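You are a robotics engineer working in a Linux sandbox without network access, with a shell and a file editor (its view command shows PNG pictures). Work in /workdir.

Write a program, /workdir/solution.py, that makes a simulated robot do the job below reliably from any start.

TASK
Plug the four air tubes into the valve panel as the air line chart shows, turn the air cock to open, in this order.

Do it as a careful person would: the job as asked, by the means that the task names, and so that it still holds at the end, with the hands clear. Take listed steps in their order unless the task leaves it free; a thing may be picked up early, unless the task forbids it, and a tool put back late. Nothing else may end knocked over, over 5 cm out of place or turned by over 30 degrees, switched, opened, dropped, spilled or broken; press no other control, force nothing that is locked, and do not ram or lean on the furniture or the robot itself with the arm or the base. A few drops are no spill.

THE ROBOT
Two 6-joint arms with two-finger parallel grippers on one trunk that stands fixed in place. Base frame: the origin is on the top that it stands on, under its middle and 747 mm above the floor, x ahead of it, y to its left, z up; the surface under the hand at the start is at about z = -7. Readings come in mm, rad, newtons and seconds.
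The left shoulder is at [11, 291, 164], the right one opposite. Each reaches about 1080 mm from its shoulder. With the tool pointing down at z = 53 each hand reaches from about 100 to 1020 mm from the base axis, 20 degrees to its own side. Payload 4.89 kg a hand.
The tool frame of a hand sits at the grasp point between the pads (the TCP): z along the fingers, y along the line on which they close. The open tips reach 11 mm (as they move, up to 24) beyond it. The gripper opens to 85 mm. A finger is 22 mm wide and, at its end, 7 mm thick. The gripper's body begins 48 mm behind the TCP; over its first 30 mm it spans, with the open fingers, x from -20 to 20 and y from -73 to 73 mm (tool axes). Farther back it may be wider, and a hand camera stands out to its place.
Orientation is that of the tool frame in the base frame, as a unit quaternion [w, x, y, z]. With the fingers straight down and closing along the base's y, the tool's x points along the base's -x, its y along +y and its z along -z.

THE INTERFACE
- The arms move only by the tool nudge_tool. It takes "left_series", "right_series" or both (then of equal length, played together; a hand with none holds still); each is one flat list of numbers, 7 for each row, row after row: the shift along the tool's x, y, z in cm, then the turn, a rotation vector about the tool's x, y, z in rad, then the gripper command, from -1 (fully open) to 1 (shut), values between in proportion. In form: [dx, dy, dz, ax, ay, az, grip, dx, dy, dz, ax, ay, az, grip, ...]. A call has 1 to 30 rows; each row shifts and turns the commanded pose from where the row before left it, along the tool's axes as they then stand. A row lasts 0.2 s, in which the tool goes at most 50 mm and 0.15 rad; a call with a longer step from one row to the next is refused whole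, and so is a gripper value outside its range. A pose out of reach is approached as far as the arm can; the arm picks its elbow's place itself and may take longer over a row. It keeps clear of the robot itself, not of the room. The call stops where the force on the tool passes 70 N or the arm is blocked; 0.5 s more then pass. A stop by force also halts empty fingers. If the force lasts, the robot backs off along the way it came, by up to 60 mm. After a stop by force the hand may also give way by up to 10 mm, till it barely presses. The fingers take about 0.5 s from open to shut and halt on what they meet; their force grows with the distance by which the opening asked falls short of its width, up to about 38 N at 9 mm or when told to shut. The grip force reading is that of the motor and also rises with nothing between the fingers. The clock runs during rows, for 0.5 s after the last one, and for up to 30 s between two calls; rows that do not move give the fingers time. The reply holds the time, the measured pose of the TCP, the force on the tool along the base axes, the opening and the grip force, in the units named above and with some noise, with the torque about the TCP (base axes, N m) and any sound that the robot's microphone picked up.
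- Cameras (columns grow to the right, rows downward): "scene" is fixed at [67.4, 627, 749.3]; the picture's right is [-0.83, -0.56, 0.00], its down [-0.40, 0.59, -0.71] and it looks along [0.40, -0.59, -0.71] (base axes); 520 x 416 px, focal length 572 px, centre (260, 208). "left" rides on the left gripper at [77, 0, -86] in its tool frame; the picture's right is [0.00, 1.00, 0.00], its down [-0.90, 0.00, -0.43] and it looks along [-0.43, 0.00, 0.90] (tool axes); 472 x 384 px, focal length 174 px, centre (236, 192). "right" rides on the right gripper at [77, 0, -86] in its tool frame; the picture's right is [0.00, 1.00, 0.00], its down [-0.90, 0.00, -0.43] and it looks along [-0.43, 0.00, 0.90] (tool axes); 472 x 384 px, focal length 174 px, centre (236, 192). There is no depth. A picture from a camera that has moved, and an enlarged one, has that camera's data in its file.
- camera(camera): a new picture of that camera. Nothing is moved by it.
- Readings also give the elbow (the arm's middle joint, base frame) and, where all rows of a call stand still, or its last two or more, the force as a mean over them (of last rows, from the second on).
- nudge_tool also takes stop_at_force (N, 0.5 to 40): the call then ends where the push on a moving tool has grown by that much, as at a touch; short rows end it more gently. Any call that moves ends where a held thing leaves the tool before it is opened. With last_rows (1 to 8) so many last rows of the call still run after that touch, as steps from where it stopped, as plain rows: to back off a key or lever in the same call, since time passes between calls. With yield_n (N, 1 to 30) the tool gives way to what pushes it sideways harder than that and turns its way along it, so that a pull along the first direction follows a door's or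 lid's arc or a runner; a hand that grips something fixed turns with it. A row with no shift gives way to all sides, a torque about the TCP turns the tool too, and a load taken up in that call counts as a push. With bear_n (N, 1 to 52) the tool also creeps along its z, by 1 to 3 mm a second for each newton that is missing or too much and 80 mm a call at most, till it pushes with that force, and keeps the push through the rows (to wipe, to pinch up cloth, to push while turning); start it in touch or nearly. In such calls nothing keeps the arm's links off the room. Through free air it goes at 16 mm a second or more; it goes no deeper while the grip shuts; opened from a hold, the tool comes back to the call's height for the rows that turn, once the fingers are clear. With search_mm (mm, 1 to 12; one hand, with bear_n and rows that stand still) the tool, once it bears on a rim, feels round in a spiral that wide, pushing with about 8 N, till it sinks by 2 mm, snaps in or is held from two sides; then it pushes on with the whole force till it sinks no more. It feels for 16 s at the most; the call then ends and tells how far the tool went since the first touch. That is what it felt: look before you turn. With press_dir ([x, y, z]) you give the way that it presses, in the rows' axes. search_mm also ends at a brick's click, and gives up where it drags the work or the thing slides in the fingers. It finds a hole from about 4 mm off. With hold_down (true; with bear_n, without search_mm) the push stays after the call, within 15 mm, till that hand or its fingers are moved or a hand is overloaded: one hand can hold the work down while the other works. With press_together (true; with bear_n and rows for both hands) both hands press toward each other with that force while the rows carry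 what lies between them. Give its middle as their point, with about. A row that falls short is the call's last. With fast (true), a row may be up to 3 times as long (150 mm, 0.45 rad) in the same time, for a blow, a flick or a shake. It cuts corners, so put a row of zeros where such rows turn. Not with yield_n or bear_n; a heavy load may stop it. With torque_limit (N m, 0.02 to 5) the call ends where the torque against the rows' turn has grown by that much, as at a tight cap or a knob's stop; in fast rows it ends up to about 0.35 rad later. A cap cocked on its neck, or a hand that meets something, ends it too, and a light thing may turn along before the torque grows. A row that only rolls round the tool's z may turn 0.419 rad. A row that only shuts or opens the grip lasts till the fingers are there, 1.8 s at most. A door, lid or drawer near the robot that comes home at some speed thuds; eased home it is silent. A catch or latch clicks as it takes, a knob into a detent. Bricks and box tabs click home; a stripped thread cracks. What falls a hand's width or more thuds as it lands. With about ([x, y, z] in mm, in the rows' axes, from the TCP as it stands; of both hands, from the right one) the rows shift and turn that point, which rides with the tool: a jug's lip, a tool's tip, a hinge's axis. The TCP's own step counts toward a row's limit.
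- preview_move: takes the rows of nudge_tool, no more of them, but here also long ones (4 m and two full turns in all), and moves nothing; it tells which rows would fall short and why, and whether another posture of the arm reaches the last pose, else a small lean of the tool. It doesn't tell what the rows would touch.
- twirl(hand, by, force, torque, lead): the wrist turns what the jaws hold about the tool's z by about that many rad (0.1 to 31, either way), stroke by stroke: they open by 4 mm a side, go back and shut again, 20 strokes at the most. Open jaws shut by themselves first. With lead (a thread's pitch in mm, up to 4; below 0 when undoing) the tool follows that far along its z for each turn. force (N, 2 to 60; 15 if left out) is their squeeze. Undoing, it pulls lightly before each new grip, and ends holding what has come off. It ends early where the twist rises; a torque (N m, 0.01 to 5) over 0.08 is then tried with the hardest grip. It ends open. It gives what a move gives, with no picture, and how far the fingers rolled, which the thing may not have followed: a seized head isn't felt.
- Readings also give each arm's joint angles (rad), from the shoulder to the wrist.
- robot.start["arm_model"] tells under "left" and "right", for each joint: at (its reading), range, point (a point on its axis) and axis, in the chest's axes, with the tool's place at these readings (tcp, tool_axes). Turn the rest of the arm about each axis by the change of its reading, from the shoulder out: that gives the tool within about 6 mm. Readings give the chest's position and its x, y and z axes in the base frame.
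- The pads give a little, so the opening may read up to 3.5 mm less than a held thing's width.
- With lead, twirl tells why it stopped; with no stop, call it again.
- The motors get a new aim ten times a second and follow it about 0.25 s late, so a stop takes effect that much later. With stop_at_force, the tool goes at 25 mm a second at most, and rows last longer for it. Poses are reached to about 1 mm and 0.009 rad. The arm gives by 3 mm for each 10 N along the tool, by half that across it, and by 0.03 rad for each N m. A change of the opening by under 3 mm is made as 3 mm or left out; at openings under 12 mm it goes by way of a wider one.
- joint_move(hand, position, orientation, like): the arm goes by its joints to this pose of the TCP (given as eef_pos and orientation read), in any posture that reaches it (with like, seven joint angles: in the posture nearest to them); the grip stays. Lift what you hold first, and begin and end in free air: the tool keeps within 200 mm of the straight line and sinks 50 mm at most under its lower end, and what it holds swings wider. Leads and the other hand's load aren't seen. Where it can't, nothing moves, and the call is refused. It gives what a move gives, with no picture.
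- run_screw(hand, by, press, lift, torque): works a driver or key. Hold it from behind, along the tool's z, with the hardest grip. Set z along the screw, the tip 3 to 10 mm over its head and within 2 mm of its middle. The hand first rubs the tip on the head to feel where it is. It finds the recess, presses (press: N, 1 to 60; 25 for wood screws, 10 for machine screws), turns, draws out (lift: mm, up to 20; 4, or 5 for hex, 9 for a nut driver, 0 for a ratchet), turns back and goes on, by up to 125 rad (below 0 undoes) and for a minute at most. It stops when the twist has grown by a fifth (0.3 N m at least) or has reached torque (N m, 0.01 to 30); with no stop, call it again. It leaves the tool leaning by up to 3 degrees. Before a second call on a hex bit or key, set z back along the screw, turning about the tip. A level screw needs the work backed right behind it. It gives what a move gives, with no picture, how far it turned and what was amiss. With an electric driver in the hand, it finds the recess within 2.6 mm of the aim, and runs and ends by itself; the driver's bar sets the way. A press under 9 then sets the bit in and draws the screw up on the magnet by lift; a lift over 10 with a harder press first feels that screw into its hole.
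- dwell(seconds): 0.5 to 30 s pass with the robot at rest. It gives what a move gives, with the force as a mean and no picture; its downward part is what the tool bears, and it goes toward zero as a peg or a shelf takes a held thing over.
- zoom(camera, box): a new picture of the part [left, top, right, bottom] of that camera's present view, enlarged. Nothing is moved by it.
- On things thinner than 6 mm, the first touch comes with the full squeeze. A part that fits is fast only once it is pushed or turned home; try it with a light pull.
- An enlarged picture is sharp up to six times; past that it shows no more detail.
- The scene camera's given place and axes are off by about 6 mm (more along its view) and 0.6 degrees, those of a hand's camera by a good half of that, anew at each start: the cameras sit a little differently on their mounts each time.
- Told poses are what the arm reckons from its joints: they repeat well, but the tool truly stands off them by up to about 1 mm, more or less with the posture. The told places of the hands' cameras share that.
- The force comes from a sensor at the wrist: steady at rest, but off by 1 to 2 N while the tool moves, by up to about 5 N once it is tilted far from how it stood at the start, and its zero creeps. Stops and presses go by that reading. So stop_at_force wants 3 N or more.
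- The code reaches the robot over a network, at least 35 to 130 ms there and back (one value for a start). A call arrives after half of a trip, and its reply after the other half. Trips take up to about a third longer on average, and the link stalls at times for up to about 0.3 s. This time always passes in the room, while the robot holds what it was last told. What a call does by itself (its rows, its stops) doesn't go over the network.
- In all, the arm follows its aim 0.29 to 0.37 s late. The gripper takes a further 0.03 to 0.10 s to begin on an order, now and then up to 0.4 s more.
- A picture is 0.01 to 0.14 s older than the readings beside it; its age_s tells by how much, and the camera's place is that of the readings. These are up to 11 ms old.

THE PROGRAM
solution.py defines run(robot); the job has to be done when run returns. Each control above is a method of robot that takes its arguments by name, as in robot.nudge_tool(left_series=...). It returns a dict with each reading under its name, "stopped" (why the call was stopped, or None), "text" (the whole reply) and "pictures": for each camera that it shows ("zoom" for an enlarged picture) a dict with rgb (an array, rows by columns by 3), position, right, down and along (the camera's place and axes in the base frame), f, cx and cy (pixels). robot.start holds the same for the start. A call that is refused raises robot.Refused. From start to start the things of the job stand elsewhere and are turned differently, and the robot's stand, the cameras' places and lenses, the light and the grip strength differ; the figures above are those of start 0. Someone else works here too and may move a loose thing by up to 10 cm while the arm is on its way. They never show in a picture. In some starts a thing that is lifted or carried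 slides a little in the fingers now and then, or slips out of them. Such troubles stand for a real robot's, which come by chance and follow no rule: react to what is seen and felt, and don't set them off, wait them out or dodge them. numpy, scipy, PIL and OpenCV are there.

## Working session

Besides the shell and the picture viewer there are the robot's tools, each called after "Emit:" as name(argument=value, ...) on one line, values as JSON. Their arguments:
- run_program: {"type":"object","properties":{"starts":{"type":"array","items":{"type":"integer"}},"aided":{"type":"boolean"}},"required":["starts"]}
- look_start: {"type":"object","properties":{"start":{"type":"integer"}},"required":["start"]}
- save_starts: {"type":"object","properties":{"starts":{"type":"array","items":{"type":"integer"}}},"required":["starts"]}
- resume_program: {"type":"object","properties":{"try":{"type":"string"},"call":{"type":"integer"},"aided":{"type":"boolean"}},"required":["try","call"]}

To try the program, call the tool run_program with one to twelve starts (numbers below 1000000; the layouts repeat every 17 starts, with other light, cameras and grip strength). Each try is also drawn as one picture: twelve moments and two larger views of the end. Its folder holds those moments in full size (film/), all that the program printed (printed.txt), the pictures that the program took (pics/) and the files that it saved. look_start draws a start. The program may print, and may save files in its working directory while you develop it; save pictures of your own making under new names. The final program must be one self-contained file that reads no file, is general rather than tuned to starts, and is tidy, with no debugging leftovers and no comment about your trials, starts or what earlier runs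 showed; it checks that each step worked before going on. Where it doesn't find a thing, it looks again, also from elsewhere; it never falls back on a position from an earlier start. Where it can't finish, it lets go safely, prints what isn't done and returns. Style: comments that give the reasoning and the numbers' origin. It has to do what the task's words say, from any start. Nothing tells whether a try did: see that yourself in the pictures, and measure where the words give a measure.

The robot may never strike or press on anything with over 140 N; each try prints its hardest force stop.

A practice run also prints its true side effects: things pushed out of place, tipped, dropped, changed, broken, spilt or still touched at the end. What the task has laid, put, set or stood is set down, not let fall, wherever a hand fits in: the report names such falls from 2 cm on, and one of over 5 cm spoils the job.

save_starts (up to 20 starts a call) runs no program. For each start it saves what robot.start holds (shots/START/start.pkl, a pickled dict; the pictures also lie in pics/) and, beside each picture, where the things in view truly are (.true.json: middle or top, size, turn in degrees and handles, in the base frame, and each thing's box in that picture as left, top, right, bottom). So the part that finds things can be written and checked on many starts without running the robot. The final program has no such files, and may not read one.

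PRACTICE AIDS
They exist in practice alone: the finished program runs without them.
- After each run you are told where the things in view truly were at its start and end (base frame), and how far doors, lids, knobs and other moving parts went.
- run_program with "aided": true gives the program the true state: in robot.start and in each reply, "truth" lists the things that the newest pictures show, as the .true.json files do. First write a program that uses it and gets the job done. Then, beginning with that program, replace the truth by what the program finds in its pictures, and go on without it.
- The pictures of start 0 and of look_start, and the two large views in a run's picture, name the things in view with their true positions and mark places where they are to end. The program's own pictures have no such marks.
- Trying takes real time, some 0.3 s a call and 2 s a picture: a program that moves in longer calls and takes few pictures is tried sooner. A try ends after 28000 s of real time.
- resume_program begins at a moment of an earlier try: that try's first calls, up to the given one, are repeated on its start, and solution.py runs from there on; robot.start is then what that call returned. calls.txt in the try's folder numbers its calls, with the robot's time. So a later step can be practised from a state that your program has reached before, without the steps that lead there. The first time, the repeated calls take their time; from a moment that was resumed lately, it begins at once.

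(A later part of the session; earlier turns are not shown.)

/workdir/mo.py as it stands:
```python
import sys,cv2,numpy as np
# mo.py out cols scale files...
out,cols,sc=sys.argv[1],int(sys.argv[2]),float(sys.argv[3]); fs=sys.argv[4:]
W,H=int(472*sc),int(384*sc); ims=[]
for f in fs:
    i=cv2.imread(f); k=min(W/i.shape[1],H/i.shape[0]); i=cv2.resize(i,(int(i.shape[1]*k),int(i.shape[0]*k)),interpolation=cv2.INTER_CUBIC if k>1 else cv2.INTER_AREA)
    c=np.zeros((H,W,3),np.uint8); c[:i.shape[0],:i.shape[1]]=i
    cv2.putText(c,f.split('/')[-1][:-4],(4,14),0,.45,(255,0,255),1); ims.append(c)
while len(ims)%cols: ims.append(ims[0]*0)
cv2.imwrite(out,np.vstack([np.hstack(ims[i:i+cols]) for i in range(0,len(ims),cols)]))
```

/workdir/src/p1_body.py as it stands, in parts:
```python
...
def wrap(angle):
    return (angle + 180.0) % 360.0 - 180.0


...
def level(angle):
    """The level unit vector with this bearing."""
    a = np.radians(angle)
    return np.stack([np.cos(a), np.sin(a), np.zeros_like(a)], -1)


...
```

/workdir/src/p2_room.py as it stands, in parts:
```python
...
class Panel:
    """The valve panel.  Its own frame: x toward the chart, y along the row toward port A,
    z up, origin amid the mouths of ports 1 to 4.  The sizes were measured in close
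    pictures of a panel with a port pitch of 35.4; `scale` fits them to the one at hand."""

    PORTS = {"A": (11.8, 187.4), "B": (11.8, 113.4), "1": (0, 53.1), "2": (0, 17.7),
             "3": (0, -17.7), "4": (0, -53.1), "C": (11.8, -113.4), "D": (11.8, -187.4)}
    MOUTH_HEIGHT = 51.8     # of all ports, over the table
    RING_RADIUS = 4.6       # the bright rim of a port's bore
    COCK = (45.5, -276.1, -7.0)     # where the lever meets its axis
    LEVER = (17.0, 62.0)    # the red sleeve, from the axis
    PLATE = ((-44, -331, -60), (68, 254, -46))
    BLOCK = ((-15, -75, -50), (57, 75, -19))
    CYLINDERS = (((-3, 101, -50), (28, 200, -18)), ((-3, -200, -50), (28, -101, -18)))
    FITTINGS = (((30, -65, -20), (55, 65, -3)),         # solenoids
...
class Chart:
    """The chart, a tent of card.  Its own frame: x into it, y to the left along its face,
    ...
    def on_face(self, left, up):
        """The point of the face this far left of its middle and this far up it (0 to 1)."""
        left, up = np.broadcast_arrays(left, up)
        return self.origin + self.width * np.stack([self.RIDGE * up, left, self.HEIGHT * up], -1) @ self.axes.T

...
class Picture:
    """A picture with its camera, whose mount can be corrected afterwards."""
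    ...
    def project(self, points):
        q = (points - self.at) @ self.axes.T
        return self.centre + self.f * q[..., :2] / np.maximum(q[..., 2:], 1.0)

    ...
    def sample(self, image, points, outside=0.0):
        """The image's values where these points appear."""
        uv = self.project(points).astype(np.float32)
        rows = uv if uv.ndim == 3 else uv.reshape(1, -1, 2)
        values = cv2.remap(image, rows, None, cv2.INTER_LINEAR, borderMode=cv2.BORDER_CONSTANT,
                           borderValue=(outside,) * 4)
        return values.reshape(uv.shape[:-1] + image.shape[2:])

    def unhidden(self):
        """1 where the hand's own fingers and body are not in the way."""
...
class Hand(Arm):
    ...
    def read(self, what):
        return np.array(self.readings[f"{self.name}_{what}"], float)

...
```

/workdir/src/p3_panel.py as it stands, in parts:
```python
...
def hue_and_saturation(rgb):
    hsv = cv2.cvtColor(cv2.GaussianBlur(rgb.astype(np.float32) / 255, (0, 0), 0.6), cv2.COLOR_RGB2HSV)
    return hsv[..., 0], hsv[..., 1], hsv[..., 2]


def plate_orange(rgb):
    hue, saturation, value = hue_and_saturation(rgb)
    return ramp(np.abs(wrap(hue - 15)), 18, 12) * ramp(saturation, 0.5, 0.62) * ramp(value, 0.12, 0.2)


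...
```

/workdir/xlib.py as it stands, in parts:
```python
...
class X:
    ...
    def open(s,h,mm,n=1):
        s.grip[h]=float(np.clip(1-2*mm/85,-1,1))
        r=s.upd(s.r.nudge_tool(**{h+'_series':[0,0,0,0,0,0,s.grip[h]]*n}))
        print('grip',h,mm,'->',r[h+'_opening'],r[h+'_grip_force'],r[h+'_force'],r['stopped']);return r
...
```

View /workdir/v/a.png

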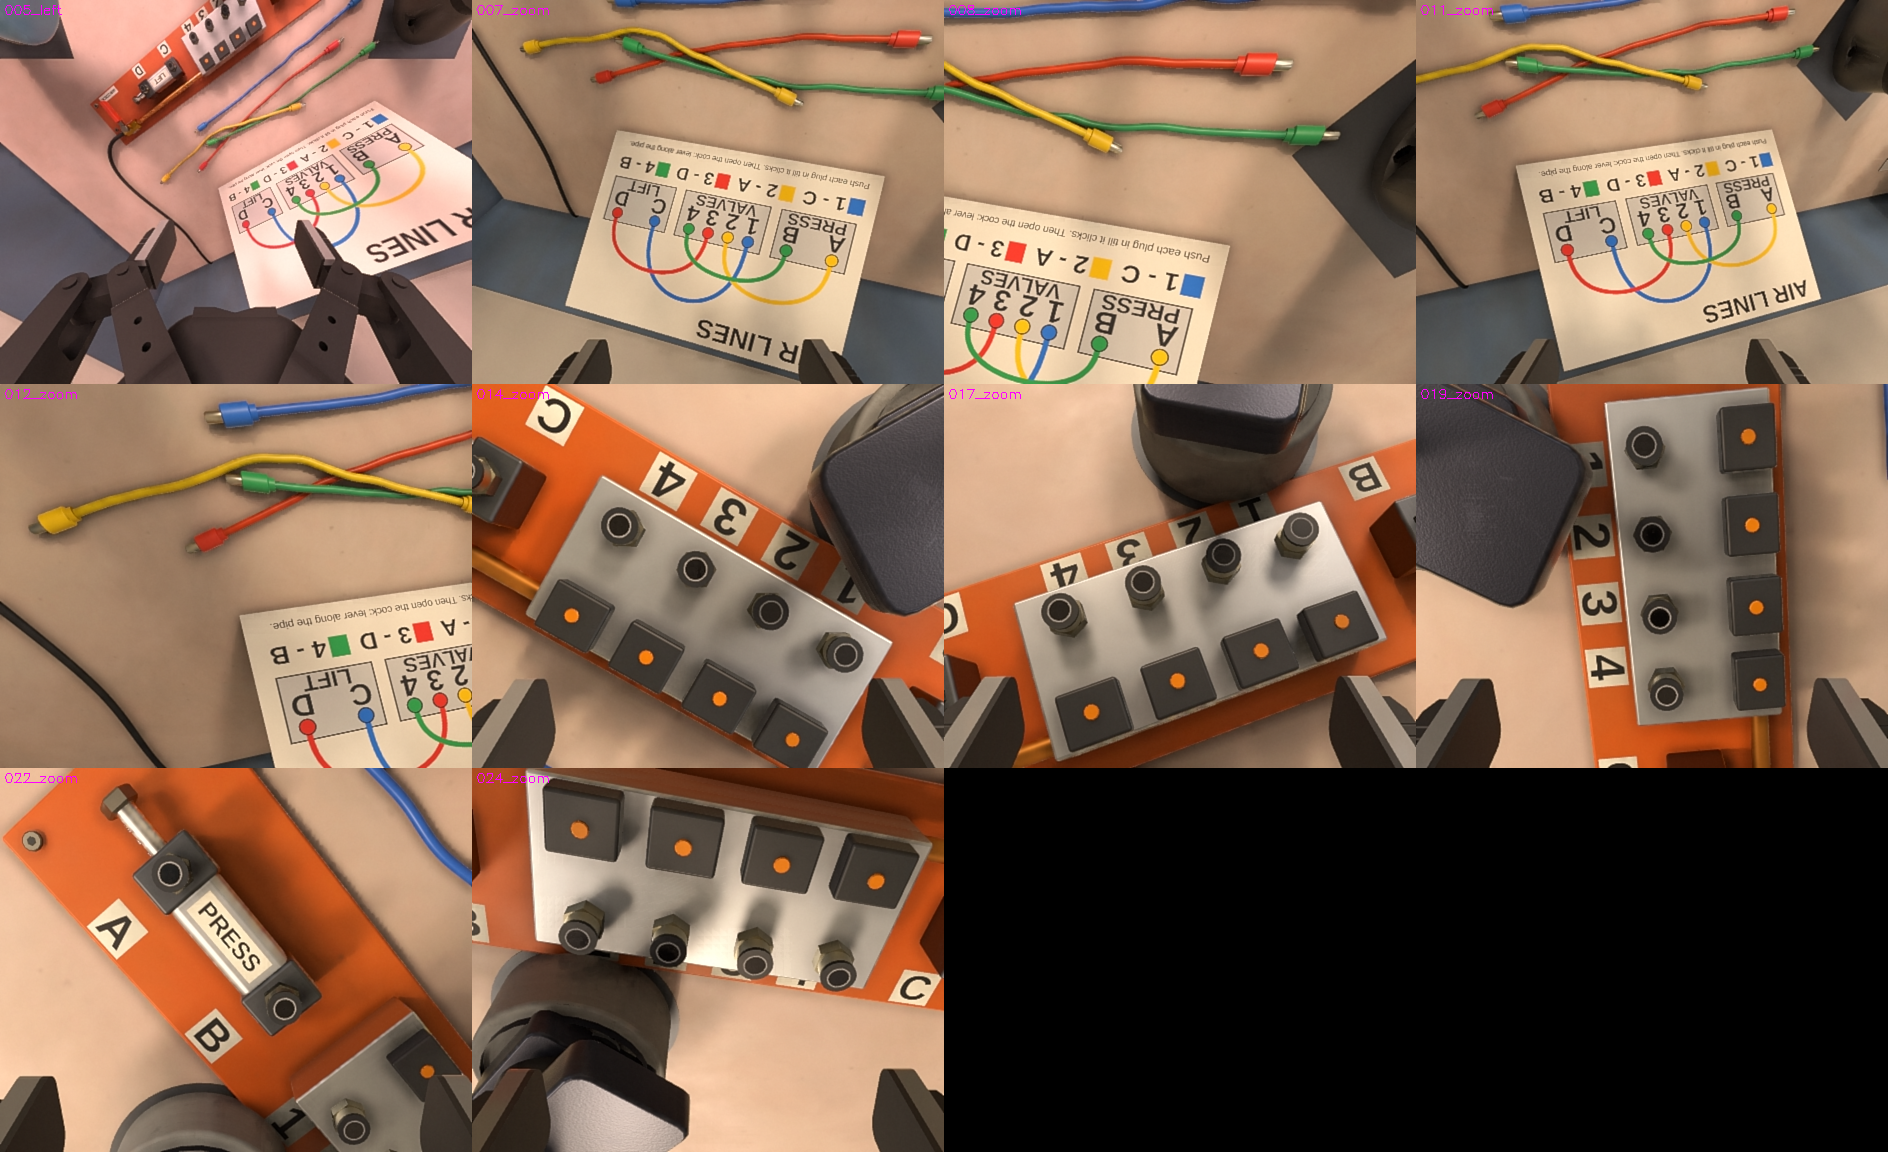

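Emit:
run_program(starts=[11,1,3,6,9,13], aided=true)

```text
start 11: the program ran to its end; ended at 64 s after 47 calls; force stops 0; side effects: none; picture: runs/008_start11/film.png
truly, at the start (base frame, mm): blue air tube middle [186.0, 109.0, 4.0]; blue air plug middle [65.0, 271.0, 7.0], turned 37.0 degrees; blue air plug middle [302.0, -57.0, 7.0], turned -147.0 degrees; yellow air tube middle [326.0, -7.0, 6.0]; yellow air plug middle [254.0, 179.0, 7.0], turned 8.0 degrees; yellow air plug middle [440.0, -171.0, 7.0], turned -137.0 degrees; red air tube middle [264.0, 82.0, 4.0]; red air plug middle [138.0, 240.0, 7.0], turned 127.0 degrees; red air plug middle [405.0, -62.0, 7.0], turned 151.0 degrees; green air tube middle [251.0, 147.0, 5.0]; green air plug middle [142.0, 317.0, 7.0], turned -144.0 degrees; green air plug middle [339.0, -34.0, 7.0], turned 1.0 degrees; air cock middle [275.0, -239.0, 46.0], turned to 0.0 degrees (shut 0.0, open 90.0); air line chart middle [444.0, 224.0, 141.0], turned -59.0 degrees
truly, at the end (base frame, mm): blue air tube middle [186.0, 109.0, 4.0]; blue air plug middle [65.0, 271.0, 7.0], turned 37.0 degrees; blue air plug middle [302.0, -57.0, 7.0], turned -147.0 degrees; yellow air tube middle [326.0, -7.0, 6.0]; yellow air plug middle [254.0, 179.0, 7.0], turned 8.0 degrees; yellow air plug middle [440.0, -171.0, 7.0], turned -137.0 degrees; red air tube middle [264.0, 82.0, 4.0]; red air plug middle [138.0, 240.0, 7.0], turned 127.0 degrees; red air plug middle [405.0, -62.0, 7.0], turned 151.0 degrees; green air tube middle [251.0, 147.0, 5.0]; green air plug middle [142.0, 317.0, 7.0], turned -144.0 degrees; green air plug middle [339.0, -34.0, 7.0], turned 1.0 degrees; air cock middle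 [275.0, -239.0, 46.0], turned to 0.0 degrees (shut 0.0, open 90.0); air line chart middle [444.0, 224.0, 141.0], turned -59.0 degrees
truly, parts that move: air cock turns from 0 (shut) to 90 (open) degrees: 0 at the start, 0 to 0 on the way, 0 at the end
plate [115.  -13.7  46.8] 31.5
True
True
left 1234 4 [110.9  -4.8  48.4] 31.61 1.0106 [-0.07  0.    0.18  0.    0.    0.  ] 0.0 0.0
left 1234 8 [110.   -2.5  54.1] 31.61 0.9898 [-1.42  1.93 -0.81 -0.05 -0.05 -0.03] 0.03 0.02
left 1234 12 [109.3  -2.5  53.9] 31.62 1.0009 [-0.02  2.26 -2.93 -0.04 -0.05 -0.04] 0.25 0.16
left AB 14 [109.1  -2.2  53.9] 31.63 1.0272 [ 0.41  2.23 -3.93 -0.05 -0.05 -0.05] 0.23 0.13
left 1234 18 [109.1  -2.2  54.2] 31.64 1.0284 [ 0.88  2.2  -4.42 -0.02 -0.11 -0.08] 0.2 0.13
right 1234 22 [109.1  -2.2  54.2] 31.63 1.0285 [ 1.26 -1.39  0.88  0.07  0.05 -0.04] 0.2 0.11
right 1234 26 [109.2  -2.2  54.6] 31.65 1.0267 [ 0.39 -1.57  1.68  0.    0.08 -0.06] 0.32 0.17
right 1234 30 [109.1  -2.3  54.5] 31.64 1.0271 [ 0.23 -1.08  1.74  0.18  0.15 -0.01] 0.37 0.18
right CD 32 [109.2  -2.9  54.4] 31.5 1.0326 [ 0.37 -1.14  1.51  0.16  0.14  0.  ] 0.37 0.18
right 1234 36 [109.2  -2.9  54.4] 31.51 1.0326 [ 0.39 -1.22  1.57  0.14  0.13 -0.01] 0.38 0.16
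cock [ 298.3 -221.4   47.2] table 0.9544937555128428 0.0 [300.0, -223.0, 46.0]
{'A': [12.0, 193.1], 'B': [12.1, 119.0], '1': [0.1, 53.4], '2': [0.2, 17.8], '3': [0.2, -17.7], '4': [0.3, -53.2], 'C': [11.9, -119.3], 'D': [12.0, -193.2]}
real time 54 cpu 5

start 1: the program ran to its end; ended at 63 s after 47 calls; force stops 0; side effects: none; picture: runs/008_start1/film.png
truly, at the start (base frame, mm): blue air tube middle [383.0, -87.0, 2.0]; blue air plug middle [372.0, 114.0, 5.0], turned -174.0 degrees; blue air plug middle [371.0, -288.0, 5.0], turned -6.0 degrees; yellow air tube middle [339.0, -10.0, 2.0]; yellow air plug middle [357.0, 190.0, 5.0], turned -1.0 degrees; yellow air plug middle [298.0, -204.0, 5.0], turned 176.0 degrees; red air tube middle [397.0, -65.0, 4.0]; red air plug middle [463.0, 126.0, 5.0], turned -20.0 degrees; red air plug middle [327.0, -254.0, 5.0], turned 159.0 degrees; green air tube middle [550.0, 16.0, 2.0]; green air plug middle [569.0, 214.0, 5.0], turned -177.0 degrees; green air plug middle [485.0, -174.0, 5.0], turned -26.0 degrees; air cock middle [201.0, -233.0, 44.0], turned to 0.0 degrees (shut 0.0, open 90.0); air line chart middle [641.0, -72.0, 132.0], turned -105.0 degrees
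truly, at the end (base frame, mm): blue air tube middle [383.0, -87.0, 2.0]; blue air plug middle [372.0, 114.0, 5.0], turned -174.0 degrees; blue air plug middle [371.0, -288.0, 5.0], turned -6.0 degrees; yellow air tube middle [339.0, -10.0, 2.0]; yellow air plug middle [357.0, 190.0, 5.0], turned -1.0 degrees; yellow air plug middle [298.0, -204.0, 5.0], turned 176.0 degrees; red air tube middle [397.0, -65.0, 4.0]; red air plug middle [463.0, 126.0, 5.0], turned -20.0 degrees; red air plug middle [327.0, -254.0, 5.0], turned 159.0 degrees; green air tube middle [550.0, 16.0, 2.0]; green air plug middle [569.0, 214.0, 5.0], turned -177.0 degrees; green air plug middle [485.0, -174.0, 5.0], turned -26.0 degrees; air cock middle [201.0, -233.0, 44.0], turned to 0.0 degrees (shut 0.0, open 90.0); air line chart middle [641.0, -72.0, 132.0], turned -105.0 degrees
truly, parts that move: air cock turns from 0 (shut) to 90 (open) degrees: 0 at the start, 0 to 0 on the way, 0 at the end
plate [244.5  36.7  46.8] -13.5
True
True
left 1234 4 [248.5  44.6  49.2] -12.7 1.0159 [-0.11  0.    0.27  0.    0.    0.  ] 0.01 0.0
left 1234 8 [245.7  47.   54.9] -12.71 0.9949 [ 0.46  3.48  0.24 -0.09  0.02 -0.04] 0.04 0.02
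left 1234 12 [245.8  48.2  50.9] -12.74 1.0019 [-0.98  4.19  1.94 -0.15 -0.   -0.05] 0.19 0.11
left AB 14 [245.9  48.6  50.9] -12.6 1.0218 [-0.68  4.18  1.23 -0.14  0.   -0.08] 0.21 0.11
left 1234 18 [245.9  48.5  50.8] -12.57 1.0214 [-0.95  4.17  1.69 -0.13  0.02 -0.09] 0.22 0.1
right 1234 22 [245.9  48.6  50.8] -12.59 1.0207 [ 1.48 -1.03 -0.21  0.06  0.04 -0.06] 0.2 0.08
right 1234 26 [246.   48.6  51.1] -12.56 1.0194 [ 1.24 -1.03  0.42 -0.01 -0.02 -0.09] 0.21 0.12
right 1234 30 [246.1  48.6  51.1] -12.55 1.0189 [ 1.04 -0.86  0.67  0.02 -0.02 -0.06] 0.25 0.13
right CD 32 [245.9  48.1  51.1] -12.61 1.0232 [ 1.15 -0.87  0.44  0.02 -0.02 -0.06] 0.26 0.13
right 1234 36 [245.9  48.1  51.1] -12.6 1.023 [ 1.06 -0.82  0.7   0.05 -0.02 -0.07] 0.27 0.12
cock [ 229.7 -237.7   43.9] table -1.886060815053483 -2.0 [230.0, -240.0, 44.0]
{'A': [12.0, 191.4], 'B': [11.8, 118.0], '1': [0.3, 52.8], '2': [0.2, 17.6], '3': [0.1, -17.7], '4': [-0.0, -52.9], 'C': [12.1, -117.8], 'D': [11.9, -191.3]}
real time 52 cpu 5

start 3: the program ran to its end; ended at 62 s after 43 calls; force stops 0; side effects: none; picture: runs/008_start3/film.png
truly, at the start (base frame, mm): blue air tube middle [286.0, 105.0, 0.0]; blue air plug middle [234.0, 298.0, 3.0], turned 4.0 degrees; blue air plug middle [359.0, -83.0, 3.0], turned -157.0 degrees; yellow air tube middle [442.0, 30.0, 0.0]; yellow air plug middle [362.0, 215.0, 3.0], turned -156.0 degrees; yellow air plug middle [516.0, -158.0, 3.0], turned 28.0 degrees; red air tube middle [342.0, 69.0, 0.0]; red air plug middle [294.0, 266.0, 3.0], turned -167.0 degrees; red air plug middle [391.0, -126.0, 3.0], turned 14.0 degrees; green air tube middle [539.0, -1.0, 4.0]; green air plug middle [435.0, 151.0, 3.0], turned -130.0 degrees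; green air plug middle [696.0, -99.0, 4.0], turned 23.0 degrees; air cock middle [279.0, -207.0, 42.0], turned to 0.0 degrees (shut 0.0, open 90.0); air line chart middle [599.0, 180.0, 140.0], turned -77.0 degrees
truly, at the end (base frame, mm): blue air tube middle [286.0, 105.0, 0.0]; blue air plug middle [234.0, 298.0, 3.0], turned 4.0 degrees; blue air plug middle [359.0, -83.0, 3.0], turned -157.0 degrees; yellow air tube middle [442.0, 30.0, 0.0]; yellow air plug middle [362.0, 215.0, 3.0], turned -156.0 degrees; yellow air plug middle [516.0, -158.0, 3.0], turned 28.0 degrees; red air tube middle [342.0, 69.0, 0.0]; red air plug middle [294.0, 266.0, 3.0], turned -167.0 degrees; red air plug middle [391.0, -126.0, 3.0], turned 14.0 degrees; green air tube middle [539.0, -1.0, 4.0]; green air plug middle [435.0, 151.0, 3.0], turned -130.0 degrees; green air plug middle [696.0, -99.0, 4.0], turned 23.0 degrees; air cock middle [279.0, -207.0, 42.0], turned to 0.0 degrees (shut 0.0, open 90.0); air line chart middle [599.0, 180.0, 140.0], turned -77.0 degrees
truly, parts that move: air cock turns from 0 (shut) to 90 (open) degrees: 0 at the start, 0 to 0 on the way, 0 at the end
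plate [197.3  61.9  46.8] 13.5
True
True
left 1234 4 [202.6  63.1  46.7] 12.77 0.9995 [ 0.   -0.   -0.01 -0.   -0.   -0.  ] 0.0 0.0
left 1234 8 [199.3  64.4  50.4] 12.71 0.9856 [ 0.23  3.1  -0.06 -0.09  0.01 -0.04] 0.09 0.05
left 1234 12 [199.2  64.4  50.3] 12.75 0.9875 [ 0.45  3.24 -0.31 -0.07  0.   -0.06] 0.15 0.08
left AB 14 [199.1  64.8  50.4] 12.84 1.0108 [ 0.85  3.25 -1.3  -0.07  0.   -0.07] 0.15 0.07
left 1234 18 [199.1  64.9  49.1] 12.91 1.0069 [-0.88  3.34  1.06 -0.08  0.16 -0.01] 0.6 0.28
right 1234 22 [199.2  64.8  49.2] 12.94 1.0098 [ 0.87 -4.37  5.6   0.09  0.08  0.12] 0.62 0.25
right 1234 26 [199.   64.7  49.1] 12.88 1.0097 [-0.28 -5.05  6.02  0.09  0.28  0.13] 0.64 0.41
right 1234 30 [198.8  64.6  48.9] 12.82 1.0096 [-0.4  -5.73  7.03 -0.02  0.28  0.1 ] 0.76 0.47
right CD 32 [198.7  64.3  48.8] 12.73 1.0125 [-0.27 -5.74  6.73 -0.02  0.28  0.11] 0.77 0.44
right 1234 36 [198.8  64.2  49.4] 12.77 1.0132 [ 0.45 -5.59  6.87  0.04  0.12  0.14] 1.11 0.46
cock [ 305.6 -198.4   42.3] table -3.0955161468830994 -4.0 [307.0, -200.0, 42.0]
{'A': [11.9, 189.5], 'B': [12.0, 116.7], '1': [-0.0, 52.3], '2': [0.0, 17.4], '3': [0.1, -17.5], '4': [0.1, -52.4], 'C': [11.8, -116.6], 'D': [11.9, -189.3]}
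real time 48 cpu 4

start 6: the program ran to its end; ended at 61 s after 47 calls; force stops 0; side effects: none; picture: runs/008_start6/film.png
truly, at the start (base frame, mm): blue air tube middle [250.0, 28.0, -5.0]; blue air plug middle [247.0, 230.0, -2.0], turned -3.0 degrees; blue air plug middle [279.0, -170.0, -2.0], turned -162.0 degrees; yellow air tube middle [366.0, -60.0, -2.0]; yellow air plug middle [297.0, 129.0, -2.0], turned -137.0 degrees; yellow air plug middle [408.0, -257.0, -2.0], turned 7.0 degrees; red air tube middle [353.0, 22.0, -5.0]; red air plug middle [374.0, 223.0, -2.0], turned 172.0 degrees; red air plug middle [344.0, -180.0, -2.0], turned -1.0 degrees; green air tube middle [398.0, 96.0, -5.0]; green air plug middle [382.0, 297.0, -2.0], turned 112.0 degrees; green air plug middle [413.0, -106.0, -2.0], turned 140.0 degrees; air cock middle [202.0, -228.0, 37.0], turned to 0.0 degrees (shut 0.0, open 90.0); air line chart middle [588.0, 31.0, 121.0], turned -86.0 degrees
truly, at the end (base frame, mm): blue air tube middle [250.0, 28.0, -5.0]; blue air plug middle [247.0, 230.0, -2.0], turned -3.0 degrees; blue air plug middle [279.0, -170.0, -2.0], turned -162.0 degrees; yellow air tube middle [366.0, -60.0, -2.0]; yellow air plug middle [297.0, 129.0, -2.0], turned -137.0 degrees; yellow air plug middle [408.0, -257.0, -2.0], turned 7.0 degrees; red air tube middle [353.0, 22.0, -5.0]; red air plug middle [374.0, 223.0, -2.0], turned 172.0 degrees; red air plug middle [344.0, -180.0, -2.0], turned -1.0 degrees; green air tube middle [398.0, 96.0, -5.0]; green air plug middle [382.0, 297.0, -2.0], turned 112.0 degrees; green air plug middle [413.0, -106.0, -2.0], turned 140.0 degrees; air cock middle [202.0, -228.0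, 37.0], turned to 0.0 degrees (shut 0.0, open 90.0); air line chart middle [588.0, 31.0, 121.0], turned -86.0 degrees
truly, parts that move: air cock turns from 0 (shut) to 90 (open) degrees: 0 at the start, 0 to 0 on the way, 0 at the end
plate [174.   43.8  46.8] 3.0
True
True
left 1234 4 [175.5  48.9  46.1] 2.83 0.9955 [ 0.03 -0.   -0.07  0.    0.    0.  ] 0.0 0.0
left 1234 8 [172.6  50.4  49.2] 2.83 0.9845 [ 0.46  2.96 -0.02 -0.09  0.03 -0.04] 0.05 0.03
left 1234 12 [172.1  51.6  45.4] 2.85 0.9994 [ 0.07  3.99 -0.34 -0.08  0.03 -0.04] 0.09 0.06
left AB 14 [172.1  51.8  45.4] 2.77 1.0119 [ 0.26  3.99 -0.85 -0.09  0.03 -0.02] 0.09 0.05
left 1234 18 [172.1  51.7  44.6] 2.86 1.0106 [-0.84  4.16  0.68  0.01  0.14 -0.06] 0.27 0.18
right 1234 22 [172.1  51.8  44.6] 2.81 1.0085 [ 0.69 -0.55 -2.11  0.08 -0.   -0.16] 0.28 0.16
right 1234 26 [171.9  51.7  44.3] 2.78 1.0096 [ 0.86 -0.6  -2.66  0.15  0.06 -0.16] 0.3 0.2
right 1234 30 [172.   51.8  44.6] 2.78 1.0095 [ 0.82 -0.6  -3.04  0.14  0.15 -0.19] 0.37 0.21
right CD 32 [171.7  51.5  44.6] 2.59 1.0115 [ 0.91 -0.6  -3.2   0.13  0.15 -0.16] 0.38 0.2
right 1234 36 [171.7  51.5  44.8] 2.61 1.0117 [ 1.18 -0.54 -3.07  0.17  0.09 -0.16] 0.47 0.21
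cock [ 230.5 -225.5   37.7] table -7.595488286982807 -9.0 [231.0, -227.0, 37.0]
{'A': [11.7, 189.4], 'B': [11.8, 116.1], '1': [0.2, 52.7], '2': [0.2, 17.6], '3': [0.3, -17.6], '4': [0.3, -52.8], 'C': [11.6, -116.1], 'D': [11.7, -189.4]}
real time 51 cpu 5

start 9: the program ran to its end; ended at 62 s after 47 calls; force stops 0; side effects: none; picture: runs/008_start9/film.png
truly, at the start (base frame, mm): blue air tube middle [393.0, -70.0, -4.0]; blue air plug middle [327.0, 102.0, -2.0], turned -121.0 degrees; blue air plug middle [387.0, -264.0, -2.0], turned -24.0 degrees; yellow air tube middle [336.0, 40.0, -5.0]; yellow air plug middle [334.0, 242.0, -3.0], turned -173.0 degrees; yellow air plug middle [315.0, -161.0, -3.0], turned -6.0 degrees; red air tube middle [377.0, 149.0, -5.0]; red air plug middle [310.0, 338.0, -3.0], turned -154.0 degrees; red air plug middle [411.0, -50.0, -3.0], turned 5.0 degrees; green air tube middle [424.0, 55.0, -5.0]; green air plug middle [424.0, 256.0, -3.0], turned -9.0 degrees; green air plug middle [468.0, -140.0, -3.0], turned -160.0 degrees; air cock middle [264.0, -253.0, 37.0], turned to 0.0 degrees (shut 0.0, open 90.0); air line chart middle [575.0, 117.0, 125.0], turned -76.0 degrees
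truly, at the end (base frame, mm): blue air tube middle [393.0, -70.0, -4.0]; blue air plug middle [327.0, 102.0, -2.0], turned -121.0 degrees; blue air plug middle [387.0, -264.0, -2.0], turned -24.0 degrees; yellow air tube middle [336.0, 40.0, -5.0]; yellow air plug middle [334.0, 242.0, -3.0], turned -173.0 degrees; yellow air plug middle [315.0, -161.0, -3.0], turned -6.0 degrees; red air tube middle [377.0, 149.0, -5.0]; red air plug middle [310.0, 338.0, -3.0], turned -154.0 degrees; red air plug middle [411.0, -50.0, -3.0], turned 5.0 degrees; green air tube middle [424.0, 55.0, -5.0]; green air plug middle [424.0, 256.0, -3.0], turned -9.0 degrees; green air plug middle [468.0, -140.0, -3.0], turned -160.0 degrees; air cock middle [264.0, -253.0, 37.0], turned to 0.0 degrees (shut 0.0, open 90.0); air line chart middle [575.0, 117.0, 125.0], turned -76.0 degrees
truly, parts that move: air cock turns from 0 (shut) to 90 (open) degrees: 0 at the start, 0 to 0 on the way, 0 at the end
plate [191.5  25.6  46.8] 10.5
True
True
left 1234 4 [194.3  26.4  46.9] 11.02 1.0004 [-0.    0.    0.01 -0.   -0.   -0.  ] 0.0 0.0
left 1234 8 [191.9  26.8  48.8] 11.03 0.9933 [ 0.72  2.03  0.19 -0.06  0.02 -0.02] 0.03 0.02
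left 1234 12 [191.5  27.7  45.5] 11.03 1.0052 [ 0.28  2.85  0.18 -0.07 -0.02 -0.03] 0.05 0.03
left AB 14 [191.4  28.2  45.4] 11.05 1.0366 [ 0.78  2.85 -1.07 -0.07 -0.02 -0.03] 0.05 0.02
left 1234 18 [191.4  28.2  45.5] 11.05 1.0368 [ 0.82  2.87 -1.02 -0.06 -0.03 -0.03] 0.08 0.03
right 1234 22 [191.4  28.1  45.5] 11.06 1.0402 [ 0.62 -0.89  4.49  0.03  0.06  0.  ] 0.1 0.04
right 1234 26 [191.4  28.1  45.4] 11.06 1.0401 [ 1.02 -0.59  4.7   0.09  0.    0.02] 0.27 0.12
right 1234 30 [191.4  28.1  45.5] 11.07 1.0397 [ 0.83 -0.37  4.89  0.12  0.01  0.04] 0.27 0.13
right CD 32 [191.3  27.7  45.5] 10.92 1.0431 [ 0.94 -0.37  4.66  0.12  0.01  0.06] 0.26 0.13
right 1234 36 [191.3  27.7  45.3] 10.92 1.0427 [ 0.63 -0.34  4.7   0.14  0.07  0.06] 0.29 0.16
cock [ 292.4 -245.9   38. ] table -8.74089544106667 -9.0 [293.0, -248.0, 38.0]
{'A': [12.0, 195.5], 'B': [12.2, 119.5], '1': [0.1, 54.7], '2': [0.2, 18.2], '3': [0.3, -18.2], '4': [0.3, -54.7], 'C': [12.0, -119.4], 'D': [12.1, -195.4]}
real time 50 cpu 5

start 13: the program ran to its end; ended at 64 s after 47 calls; force stops 0; side effects: none; picture: runs/008_start13/film.png
truly, at the start (base frame, mm): blue air tube middle [311.0, 215.0, 0.0]; blue air plug middle [230.0, 399.0, 0.0], turned -157.0 degrees; blue air plug middle [399.0, 34.0, 1.0], turned 25.0 degrees; yellow air tube middle [315.0, 109.0, -2.0]; yellow air plug middle [306.0, 309.0, 0.0], turned -4.0 degrees; yellow air plug middle [349.0, -89.0, 0.0], turned -163.0 degrees; red air tube middle [448.0, 32.0, -2.0]; red air plug middle [430.0, 232.0, 0.0], turned -174.0 degrees; red air plug middle [469.0, -168.0, 0.0], turned 7.0 degrees; green air tube middle [504.0, 128.0, -2.0]; green air plug middle [441.0, 318.0, 0.0], turned -153.0 degrees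; green air plug middle [545.0, -67.0, 0.0], turned 4.0 degrees; air cock middle [269.0, -166.0, 38.0], turned to 0.0 degrees (shut 0.0, open 90.0); air line chart middle [630.0, 207.0, 118.0], turned -82.0 degrees
truly, at the end (base frame, mm): blue air tube middle [311.0, 215.0, 0.0]; blue air plug middle [230.0, 399.0, 0.0], turned -157.0 degrees; blue air plug middle [399.0, 34.0, 1.0], turned 25.0 degrees; yellow air tube middle [315.0, 109.0, -2.0]; yellow air plug middle [306.0, 309.0, 0.0], turned -4.0 degrees; yellow air plug middle [349.0, -89.0, 0.0], turned -163.0 degrees; red air tube middle [448.0, 32.0, -2.0]; red air plug middle [430.0, 232.0, 0.0], turned -174.0 degrees; red air plug middle [469.0, -168.0, 0.0], turned 7.0 degrees; green air tube middle [504.0, 128.0, -2.0]; green air plug middle [441.0, 318.0, 0.0], turned -153.0 degrees; green air plug middle [545.0, -67.0, 0.0], turned 4.0 degrees; air cock middle [269.0, -166.0, 38.0], turned to 0.0 degrees (shut 0.0, open 90.0); air line chart middle [630.0, 207.0, 118.0], turned -82.0 degrees
truly, parts that move: air cock turns from 0 (shut) to 90 (open) degrees: 0 at the start, 0 to 0 on the way, 0 at the end
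plate [208.  109.6  46.8] 9.0
True
True
left 1234 4 [214.  100.7  44.7] 8.03 0.9853 [ 0.1  -0.   -0.24  0.    0.    0.  ] 0.01 0.0
left 1234 8 [214.7 101.3  44. ] 8.02 0.9879 [-0.64 -0.19 -0.45  0.01 -0.03  0.01] 0.04 0.02
left 1234 12 [214.4 101.3  44.2] 8.07 0.9824 [-0.98  0.04  1.03  0.06 -0.03  0.01] 0.17 0.12
left AB 14 [214.4 101.3  44.2] 8.22 0.9817 [-0.95  0.04  0.96  0.07 -0.03 -0.02] 0.18 0.11
left 1234 18 [214.4 101.5  44.6] 8.17 0.9808 [-0.88 -0.05  1.45  0.04 -0.08 -0.07] 0.25 0.14
right 1234 22 [214.3 101.4  44.6] 8.12 0.981 [-2.47  1.12 -0.04  0.06 -0.08 -0.24] 0.29 0.14
right 1234 26 [214.5 101.4  45.1] 8.18 0.9816 [-2.23  1.03 -1.13 -0.05 -0.15 -0.36] 0.45 0.26
right 1234 30 [214.5 101.1  44.6] 8.18 0.983 [-2.15  1.02 -1.1  -0.04 -0.29 -0.29] 0.67 0.35
right CD 32 [214.4 101.   44.6] 8.04 0.9836 [-2.11  1.01 -1.13 -0.04 -0.3  -0.28] 0.66 0.34
right 1234 36 [214.4 101.   44.3] 8.04 0.9831 [-2.37  1.17 -1.38  0.06 -0.23 -0.3 ] 0.67 0.36
cock [ 296.6 -161.5   37.4] table -6.63707839913932 -6.0 [297.0, -162.0, 38.0]
{'A': [11.3, 184.3], 'B': [11.3, 111.7], '1': [0.4, 52.2], '2': [0.3, 17.4], '3': [0.2, -17.4], '4': [0.1, -52.2], 'C': [11.5, -111.8], 'D': [11.3, -184.2]}
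real time 52 cpu 4
```

```bash
cd /workdir; sed -i 's/"A": (11.8, 187.4), "B": (11.8, 113.4)/"A": (11.8, 190.2), "B": (11.8, 116.2)/; s/"C": (11.8, -113.4), "D": (11.8, -187.4)/"C": (11.8, -116.2), "D": (11.8, -190.2)/' src/p2_room.py
fs=""; for s in 1 3 6 9 13; do d=runs/008_start$s/pics; fs="$fs $(ls $d/*zoom.png | head -2) $(ls $d/*zoom.png | tail -8 | sed -n '1p;3p;5p;7p')"; done; python mo.py v/a.png 6 0.68 $fs
```

```text
(no output)
```

View /workdir/v/a.png

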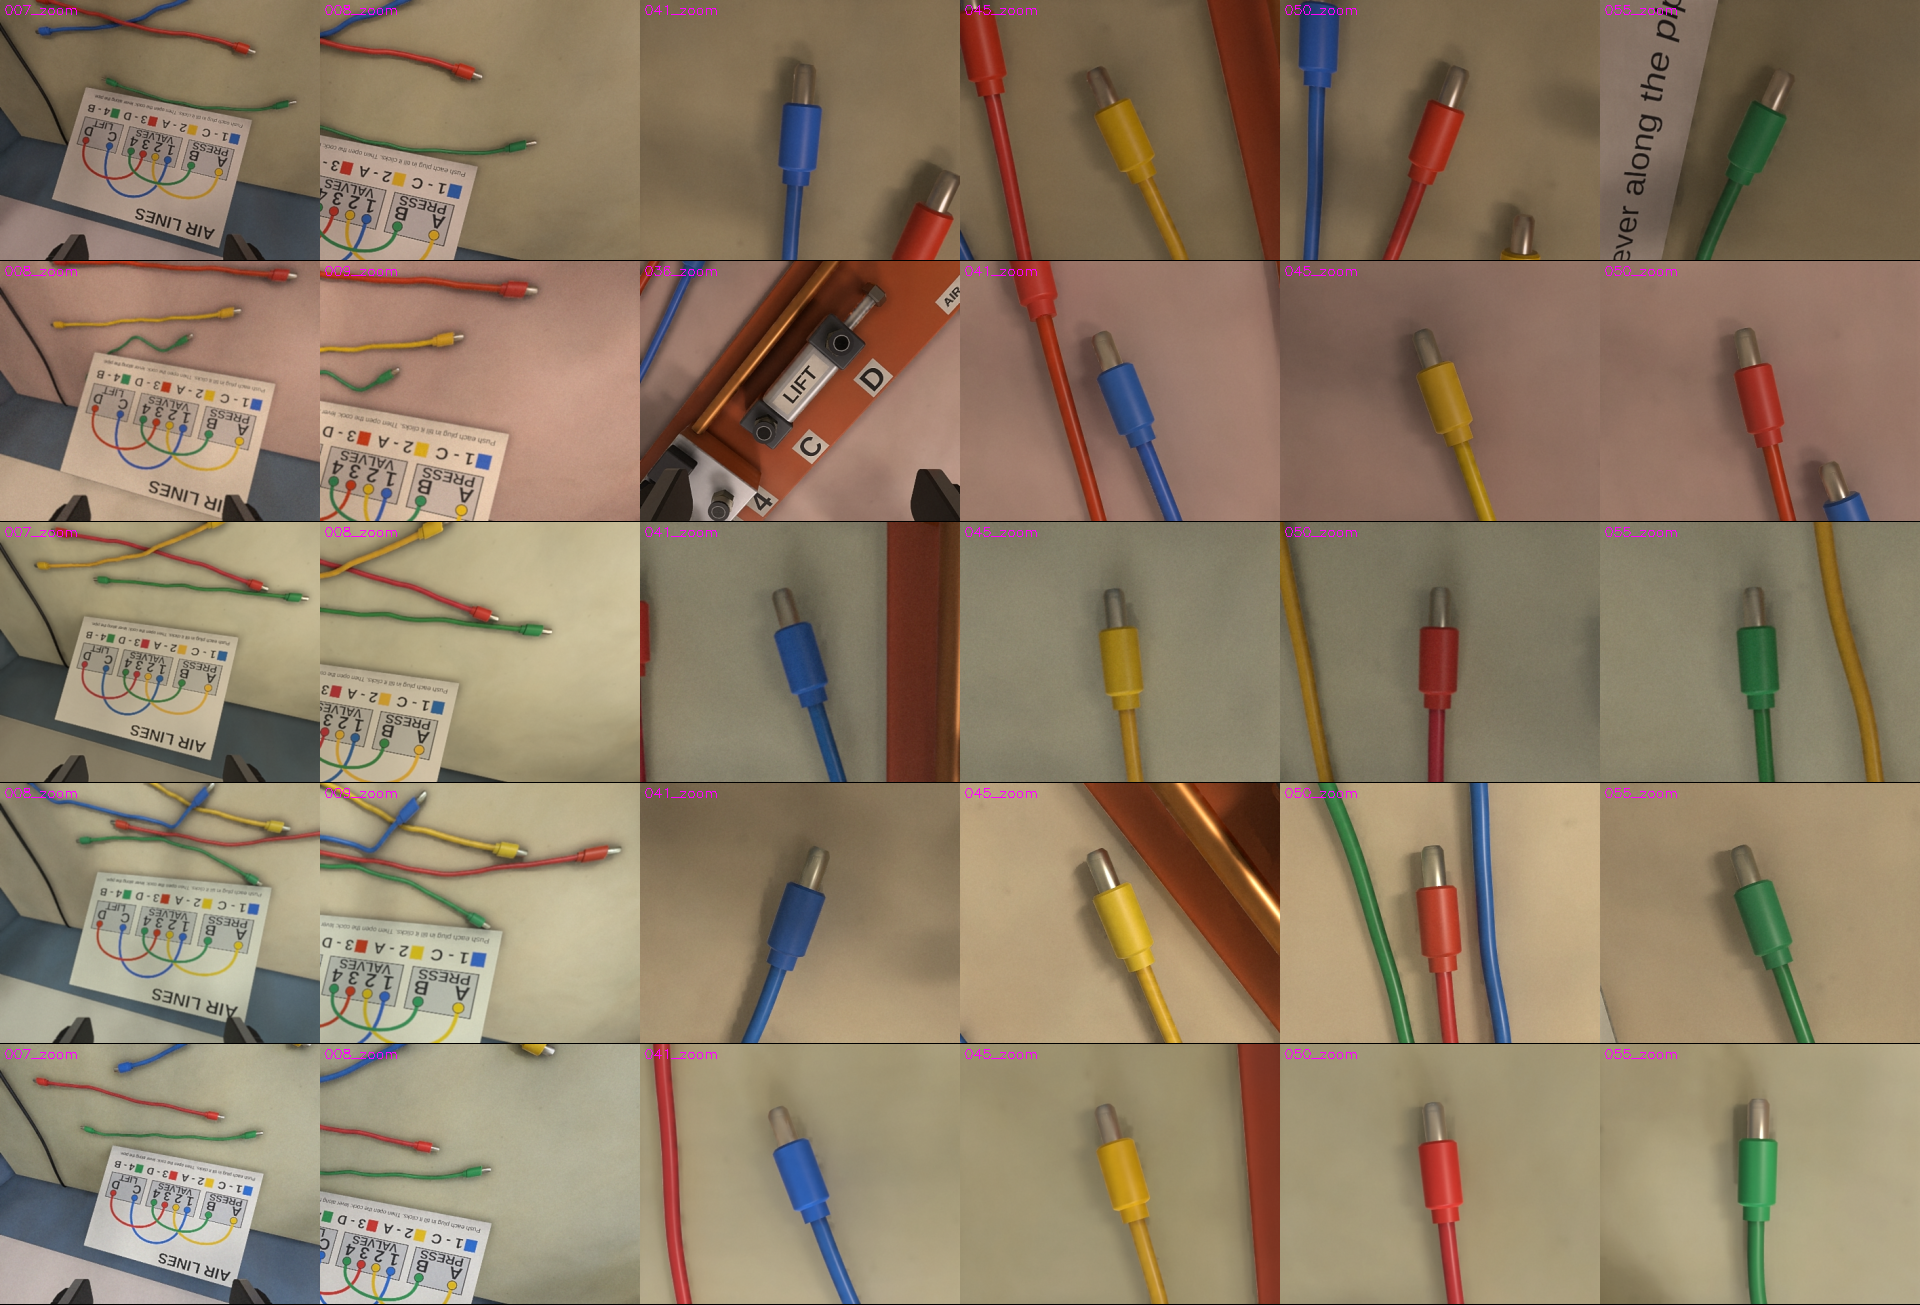

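```bash
cd /workdir; cat > off.py <<'E'
import glob,pickle,sys,json
for f in sorted(glob.glob('src/p[0-9]_*.py')): exec(compile(open(f).read(),f,'exec'))
class FH:
    def __init__(s,gap=85,mount=None): s.gap=gap; s.mount=np.zeros(6) if mount is None else np.array(mount)
def load(d):
    log=pickle.load(open(d+'/log.pkl','rb')); pics=[]; gap={'left':85,'right':85}
    for n,k,r in log:
        for h in gap:
            if h+'_opening' in r: gap[h]=r[h+'_opening']
        if n in('camera','zoom') and k['camera']!='scene':
            p=Picture(list(r['pictures'].values())[0],FH(gap[k['camera']])); p.name=k['camera']; p.truth=r.get('truth'); pics.append(p)
    return log,pics
def truth0(s):
    T={}
    for f in glob.glob(f'shots/{s%17}/pics/*.true.json'):
        for t in json.load(open(f))['things']: T[(t['name'],tuple(t['centre']))]=t
    return list(T.values())
E
cat > t_col.py <<'E'
from off import *
for s in range(17):
    S=pickle.load(open(f'shots/{s}/start.pkl','rb')); T=truth0(s); line=f'{s:2d}'
    for cam in('left','right'):
        p=Picture(S['pictures'][cam],FH()); h,sa,v=hue_and_saturation(p.rgb); un=p.unhidden()
        for col in('blue','green','yellow','red'):
            best=None
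            for t in T:
                if t['name']==col+' air plug':
                    u,w=np.round(p.project(np.array(t['centre']))).astype(int)
                    if 4<u<468 and 4<w<380 and un[w,u]:
                        k=sa[w-3:w+4,u-3:u+4]; i,j=np.unravel_index(k.argmax(),k.shape); c=(sa[w-3+i,u-3+j],wrap(h[w-3+i,u-3+j]))
                        best=max(best or c,c)
            line+=f' {col[0]}{best[1]:4.0f}/{best[0]:.2f}' if best else ' '*11
        m=(plate_orange(p.rgb)>.9)&(un>0)
        line+=f' P{np.median(h[m]):3.0f}/{np.median(sa[m]):.2f}' if m.sum()>300 else ' '*10
        m=(sa<.55)&(v>.3)&(un>0); m[150:]=0
        line+=f' T{np.median(h[m]):3.0f}/{np.median(sa[m]):.2f}/{np.percentile(sa[m],90):.2f} |'
    print(line)
E
python t_col.py
cat > t_chart.py <<'E'
from off import *
outs=[]
for s in (11,1,6,13):
    log,pics=load(f'runs/008_start{s}'); ch=[t for t in truth0(s) if 'chart' in t['name']][0]
    yaw=np.array(ch['yaw']+90); W=ch['size'][0]; C=Chart(np.array([*ch['centre'][:2],ch['foot_top_z'][0]])-level(yaw)*ch['size'][1]/2,yaw,W)
    best=[]
    U,V=np.meshgrid(np.linspace(.55,-.55,440),np.linspace(1.05,-.05,330))
    for r in np.arange(.2,.5,.01):
        C.RIDGE=r; a,b=[p.sample(p.rgb.astype(np.float32),C.on_face(U,V))[90:290,40:400].ravel() for p in(pics[1],pics[3])]
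        best.append((np.corrcoef(a,b)[0,1],r))
    print(s,max(best)); C.RIDGE=.44
    outs.append(np.vstack([p.sample(p.rgb,C.on_face(U,V)) for p in(pics[1],pics[3])]))
cv2.imwrite('v/a.png',np.hstack(outs)[:,:,::-1])
E
python t_chart.py
```

```text
 0 b-143/0.64 g  11/0.48 y  43/0.80 r   6/0.77 P 12/0.71 T 33/0.31/0.36 | b-141/0.65 g 134/0.55 y  45/0.80 r   5/0.74 P 10/0.67 T 36/0.27/0.31 |
 1 b-141/0.76 g 139/0.63 y  49/0.92 r  13/0.86 P 18/0.73 T 56/0.26/0.31 | b-141/0.64 g 128/0.49 y  43/0.84 r   8/0.80 P 13/0.68 T 45/0.27/0.32 |
 2 b-146/0.76 g 133/0.63 y  42/0.83 r  -2/0.73 P 12/0.73 T 30/0.17/0.22 | b-144/0.68 g 132/0.50 y  41/0.74 r  -6/0.63           T 24/0.13/0.26 |
 3 b-149/0.68 g  11/0.64 y  39/0.80 r  -1/0.72 P 11/0.74 T 20/0.29/0.31 | b-124/0.40 g 124/0.49 y  38/0.66 r   1/0.68 P  9/0.68 T  6/0.21/0.24 |
 4 b-142/0.70 g 133/0.58 y  43/0.88 r   5/0.80 P  8/0.68 T 42/0.32/0.37 | b-142/0.63 g 128/0.56 y  44/0.84 r   7/0.81 P 15/0.74 T 43/0.36/0.40 |
 5 b-141/0.75 g 144/0.58 y  46/0.76 r   5/0.75 P 12/0.72 T 45/0.12/0.15 | b-136/0.70 g 145/0.57 y  44/0.79 r  20/0.78 P  9/0.70 T 21/0.13/0.31 |
 6            g 133/0.63 y  44/0.98 r  11/0.92 P 11/0.74 T 45/0.32/0.36 | b-141/0.67 g 133/0.54 y  45/0.85 r   5/0.76           T 44/0.20/0.23 |
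 7 b-143/0.74 g 143/0.61 y  49/0.75 r  -1/0.67           T 61/0.08/0.12 | b-140/0.66 g 138/0.52 y  41/0.77 r  -0/0.67           T 29/0.21/0.26 |
 8 b-138/0.67 g 143/0.55 y  43/0.83 r   8/0.79 P 14/0.73 T 19/0.22/0.25 | b-139/0.60 g 136/0.48 y  42/0.67 r   6/0.70 P 11/0.67 T 25/0.21/0.23 |
 9 b-141/0.68 g 143/0.54 y  47/0.74 r   9/0.69 P 18/0.73 T 43/0.16/0.21 | b-143/0.60 g 129/0.46            r  11/0.72 P  9/0.73 T 33/0.28/0.31 |
10 b-138/0.73 g 143/0.59 y  45/0.94 r   9/0.85 P 17/0.84 T 23/0.24/0.27 | b-139/0.58 g 140/0.49            r  10/0.64 P  4/0.66 T 36/0.21/0.23 |
11 b-143/0.60 g 111/0.49 y  34/0.85 r   1/0.76 P 12/0.79 T 14/0.28/0.37 | b-145/0.58 g  54/0.66 y  46/0.74 r   9/0.72 P 20/0.72 T 33/0.26/0.29 |
12            g   5/0.54 y  38/0.82 r   2/0.74 P  5/0.69 T 24/0.29/0.33 | b-147/0.60 g 124/0.52 y  41/0.70 r  -2/0.67 P 14/0.68 T 36/0.28/0.31 |
13 b-143/0.77 g 132/0.54 y  41/0.91 r   0/0.75 P  8/0.71 T 33/0.21/0.27 | b-142/0.64 g 128/0.51 y  39/0.83 r   4/0.77 P  7/0.70 T 35/0.30/0.34 |
14 b-139/0.75 g 142/0.61 y  43/0.91 r   6/0.80 P 10/0.65 T 31/0.19/0.23 |                       y  42/0.86 r   7/0.71           T 36/0.20/0.26 |
15 b-145/0.70 g 137/0.60 y  48/0.84 r  17/0.80 P  7/0.66 T 39/0.23/0.27 | b-137/0.52 g 136/0.40 y  46/0.76 r  12/0.69 P 17/0.68 T 29/0.25/0.27 |
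16 b-143/0.74 g 135/0.67 y  46/0.88 r   4/0.79 P  6/0.72 T 51/0.21/0.25 | b-144/0.63 g 133/0.51 y  44/0.81 r   4/0.71 P 14/0.65 T 50/0.20/0.33 |
11 (np.float64(0.8604010633736078), np.float64(0.35000000000000014))
1 (np.float64(0.6836669027902673), np.float64(0.35000000000000014))
6 (np.float64(0.7276447776047793), np.float64(0.37000000000000016))
13 (np.float64(0.8974843384328155), np.float64(0.34000000000000014))
```

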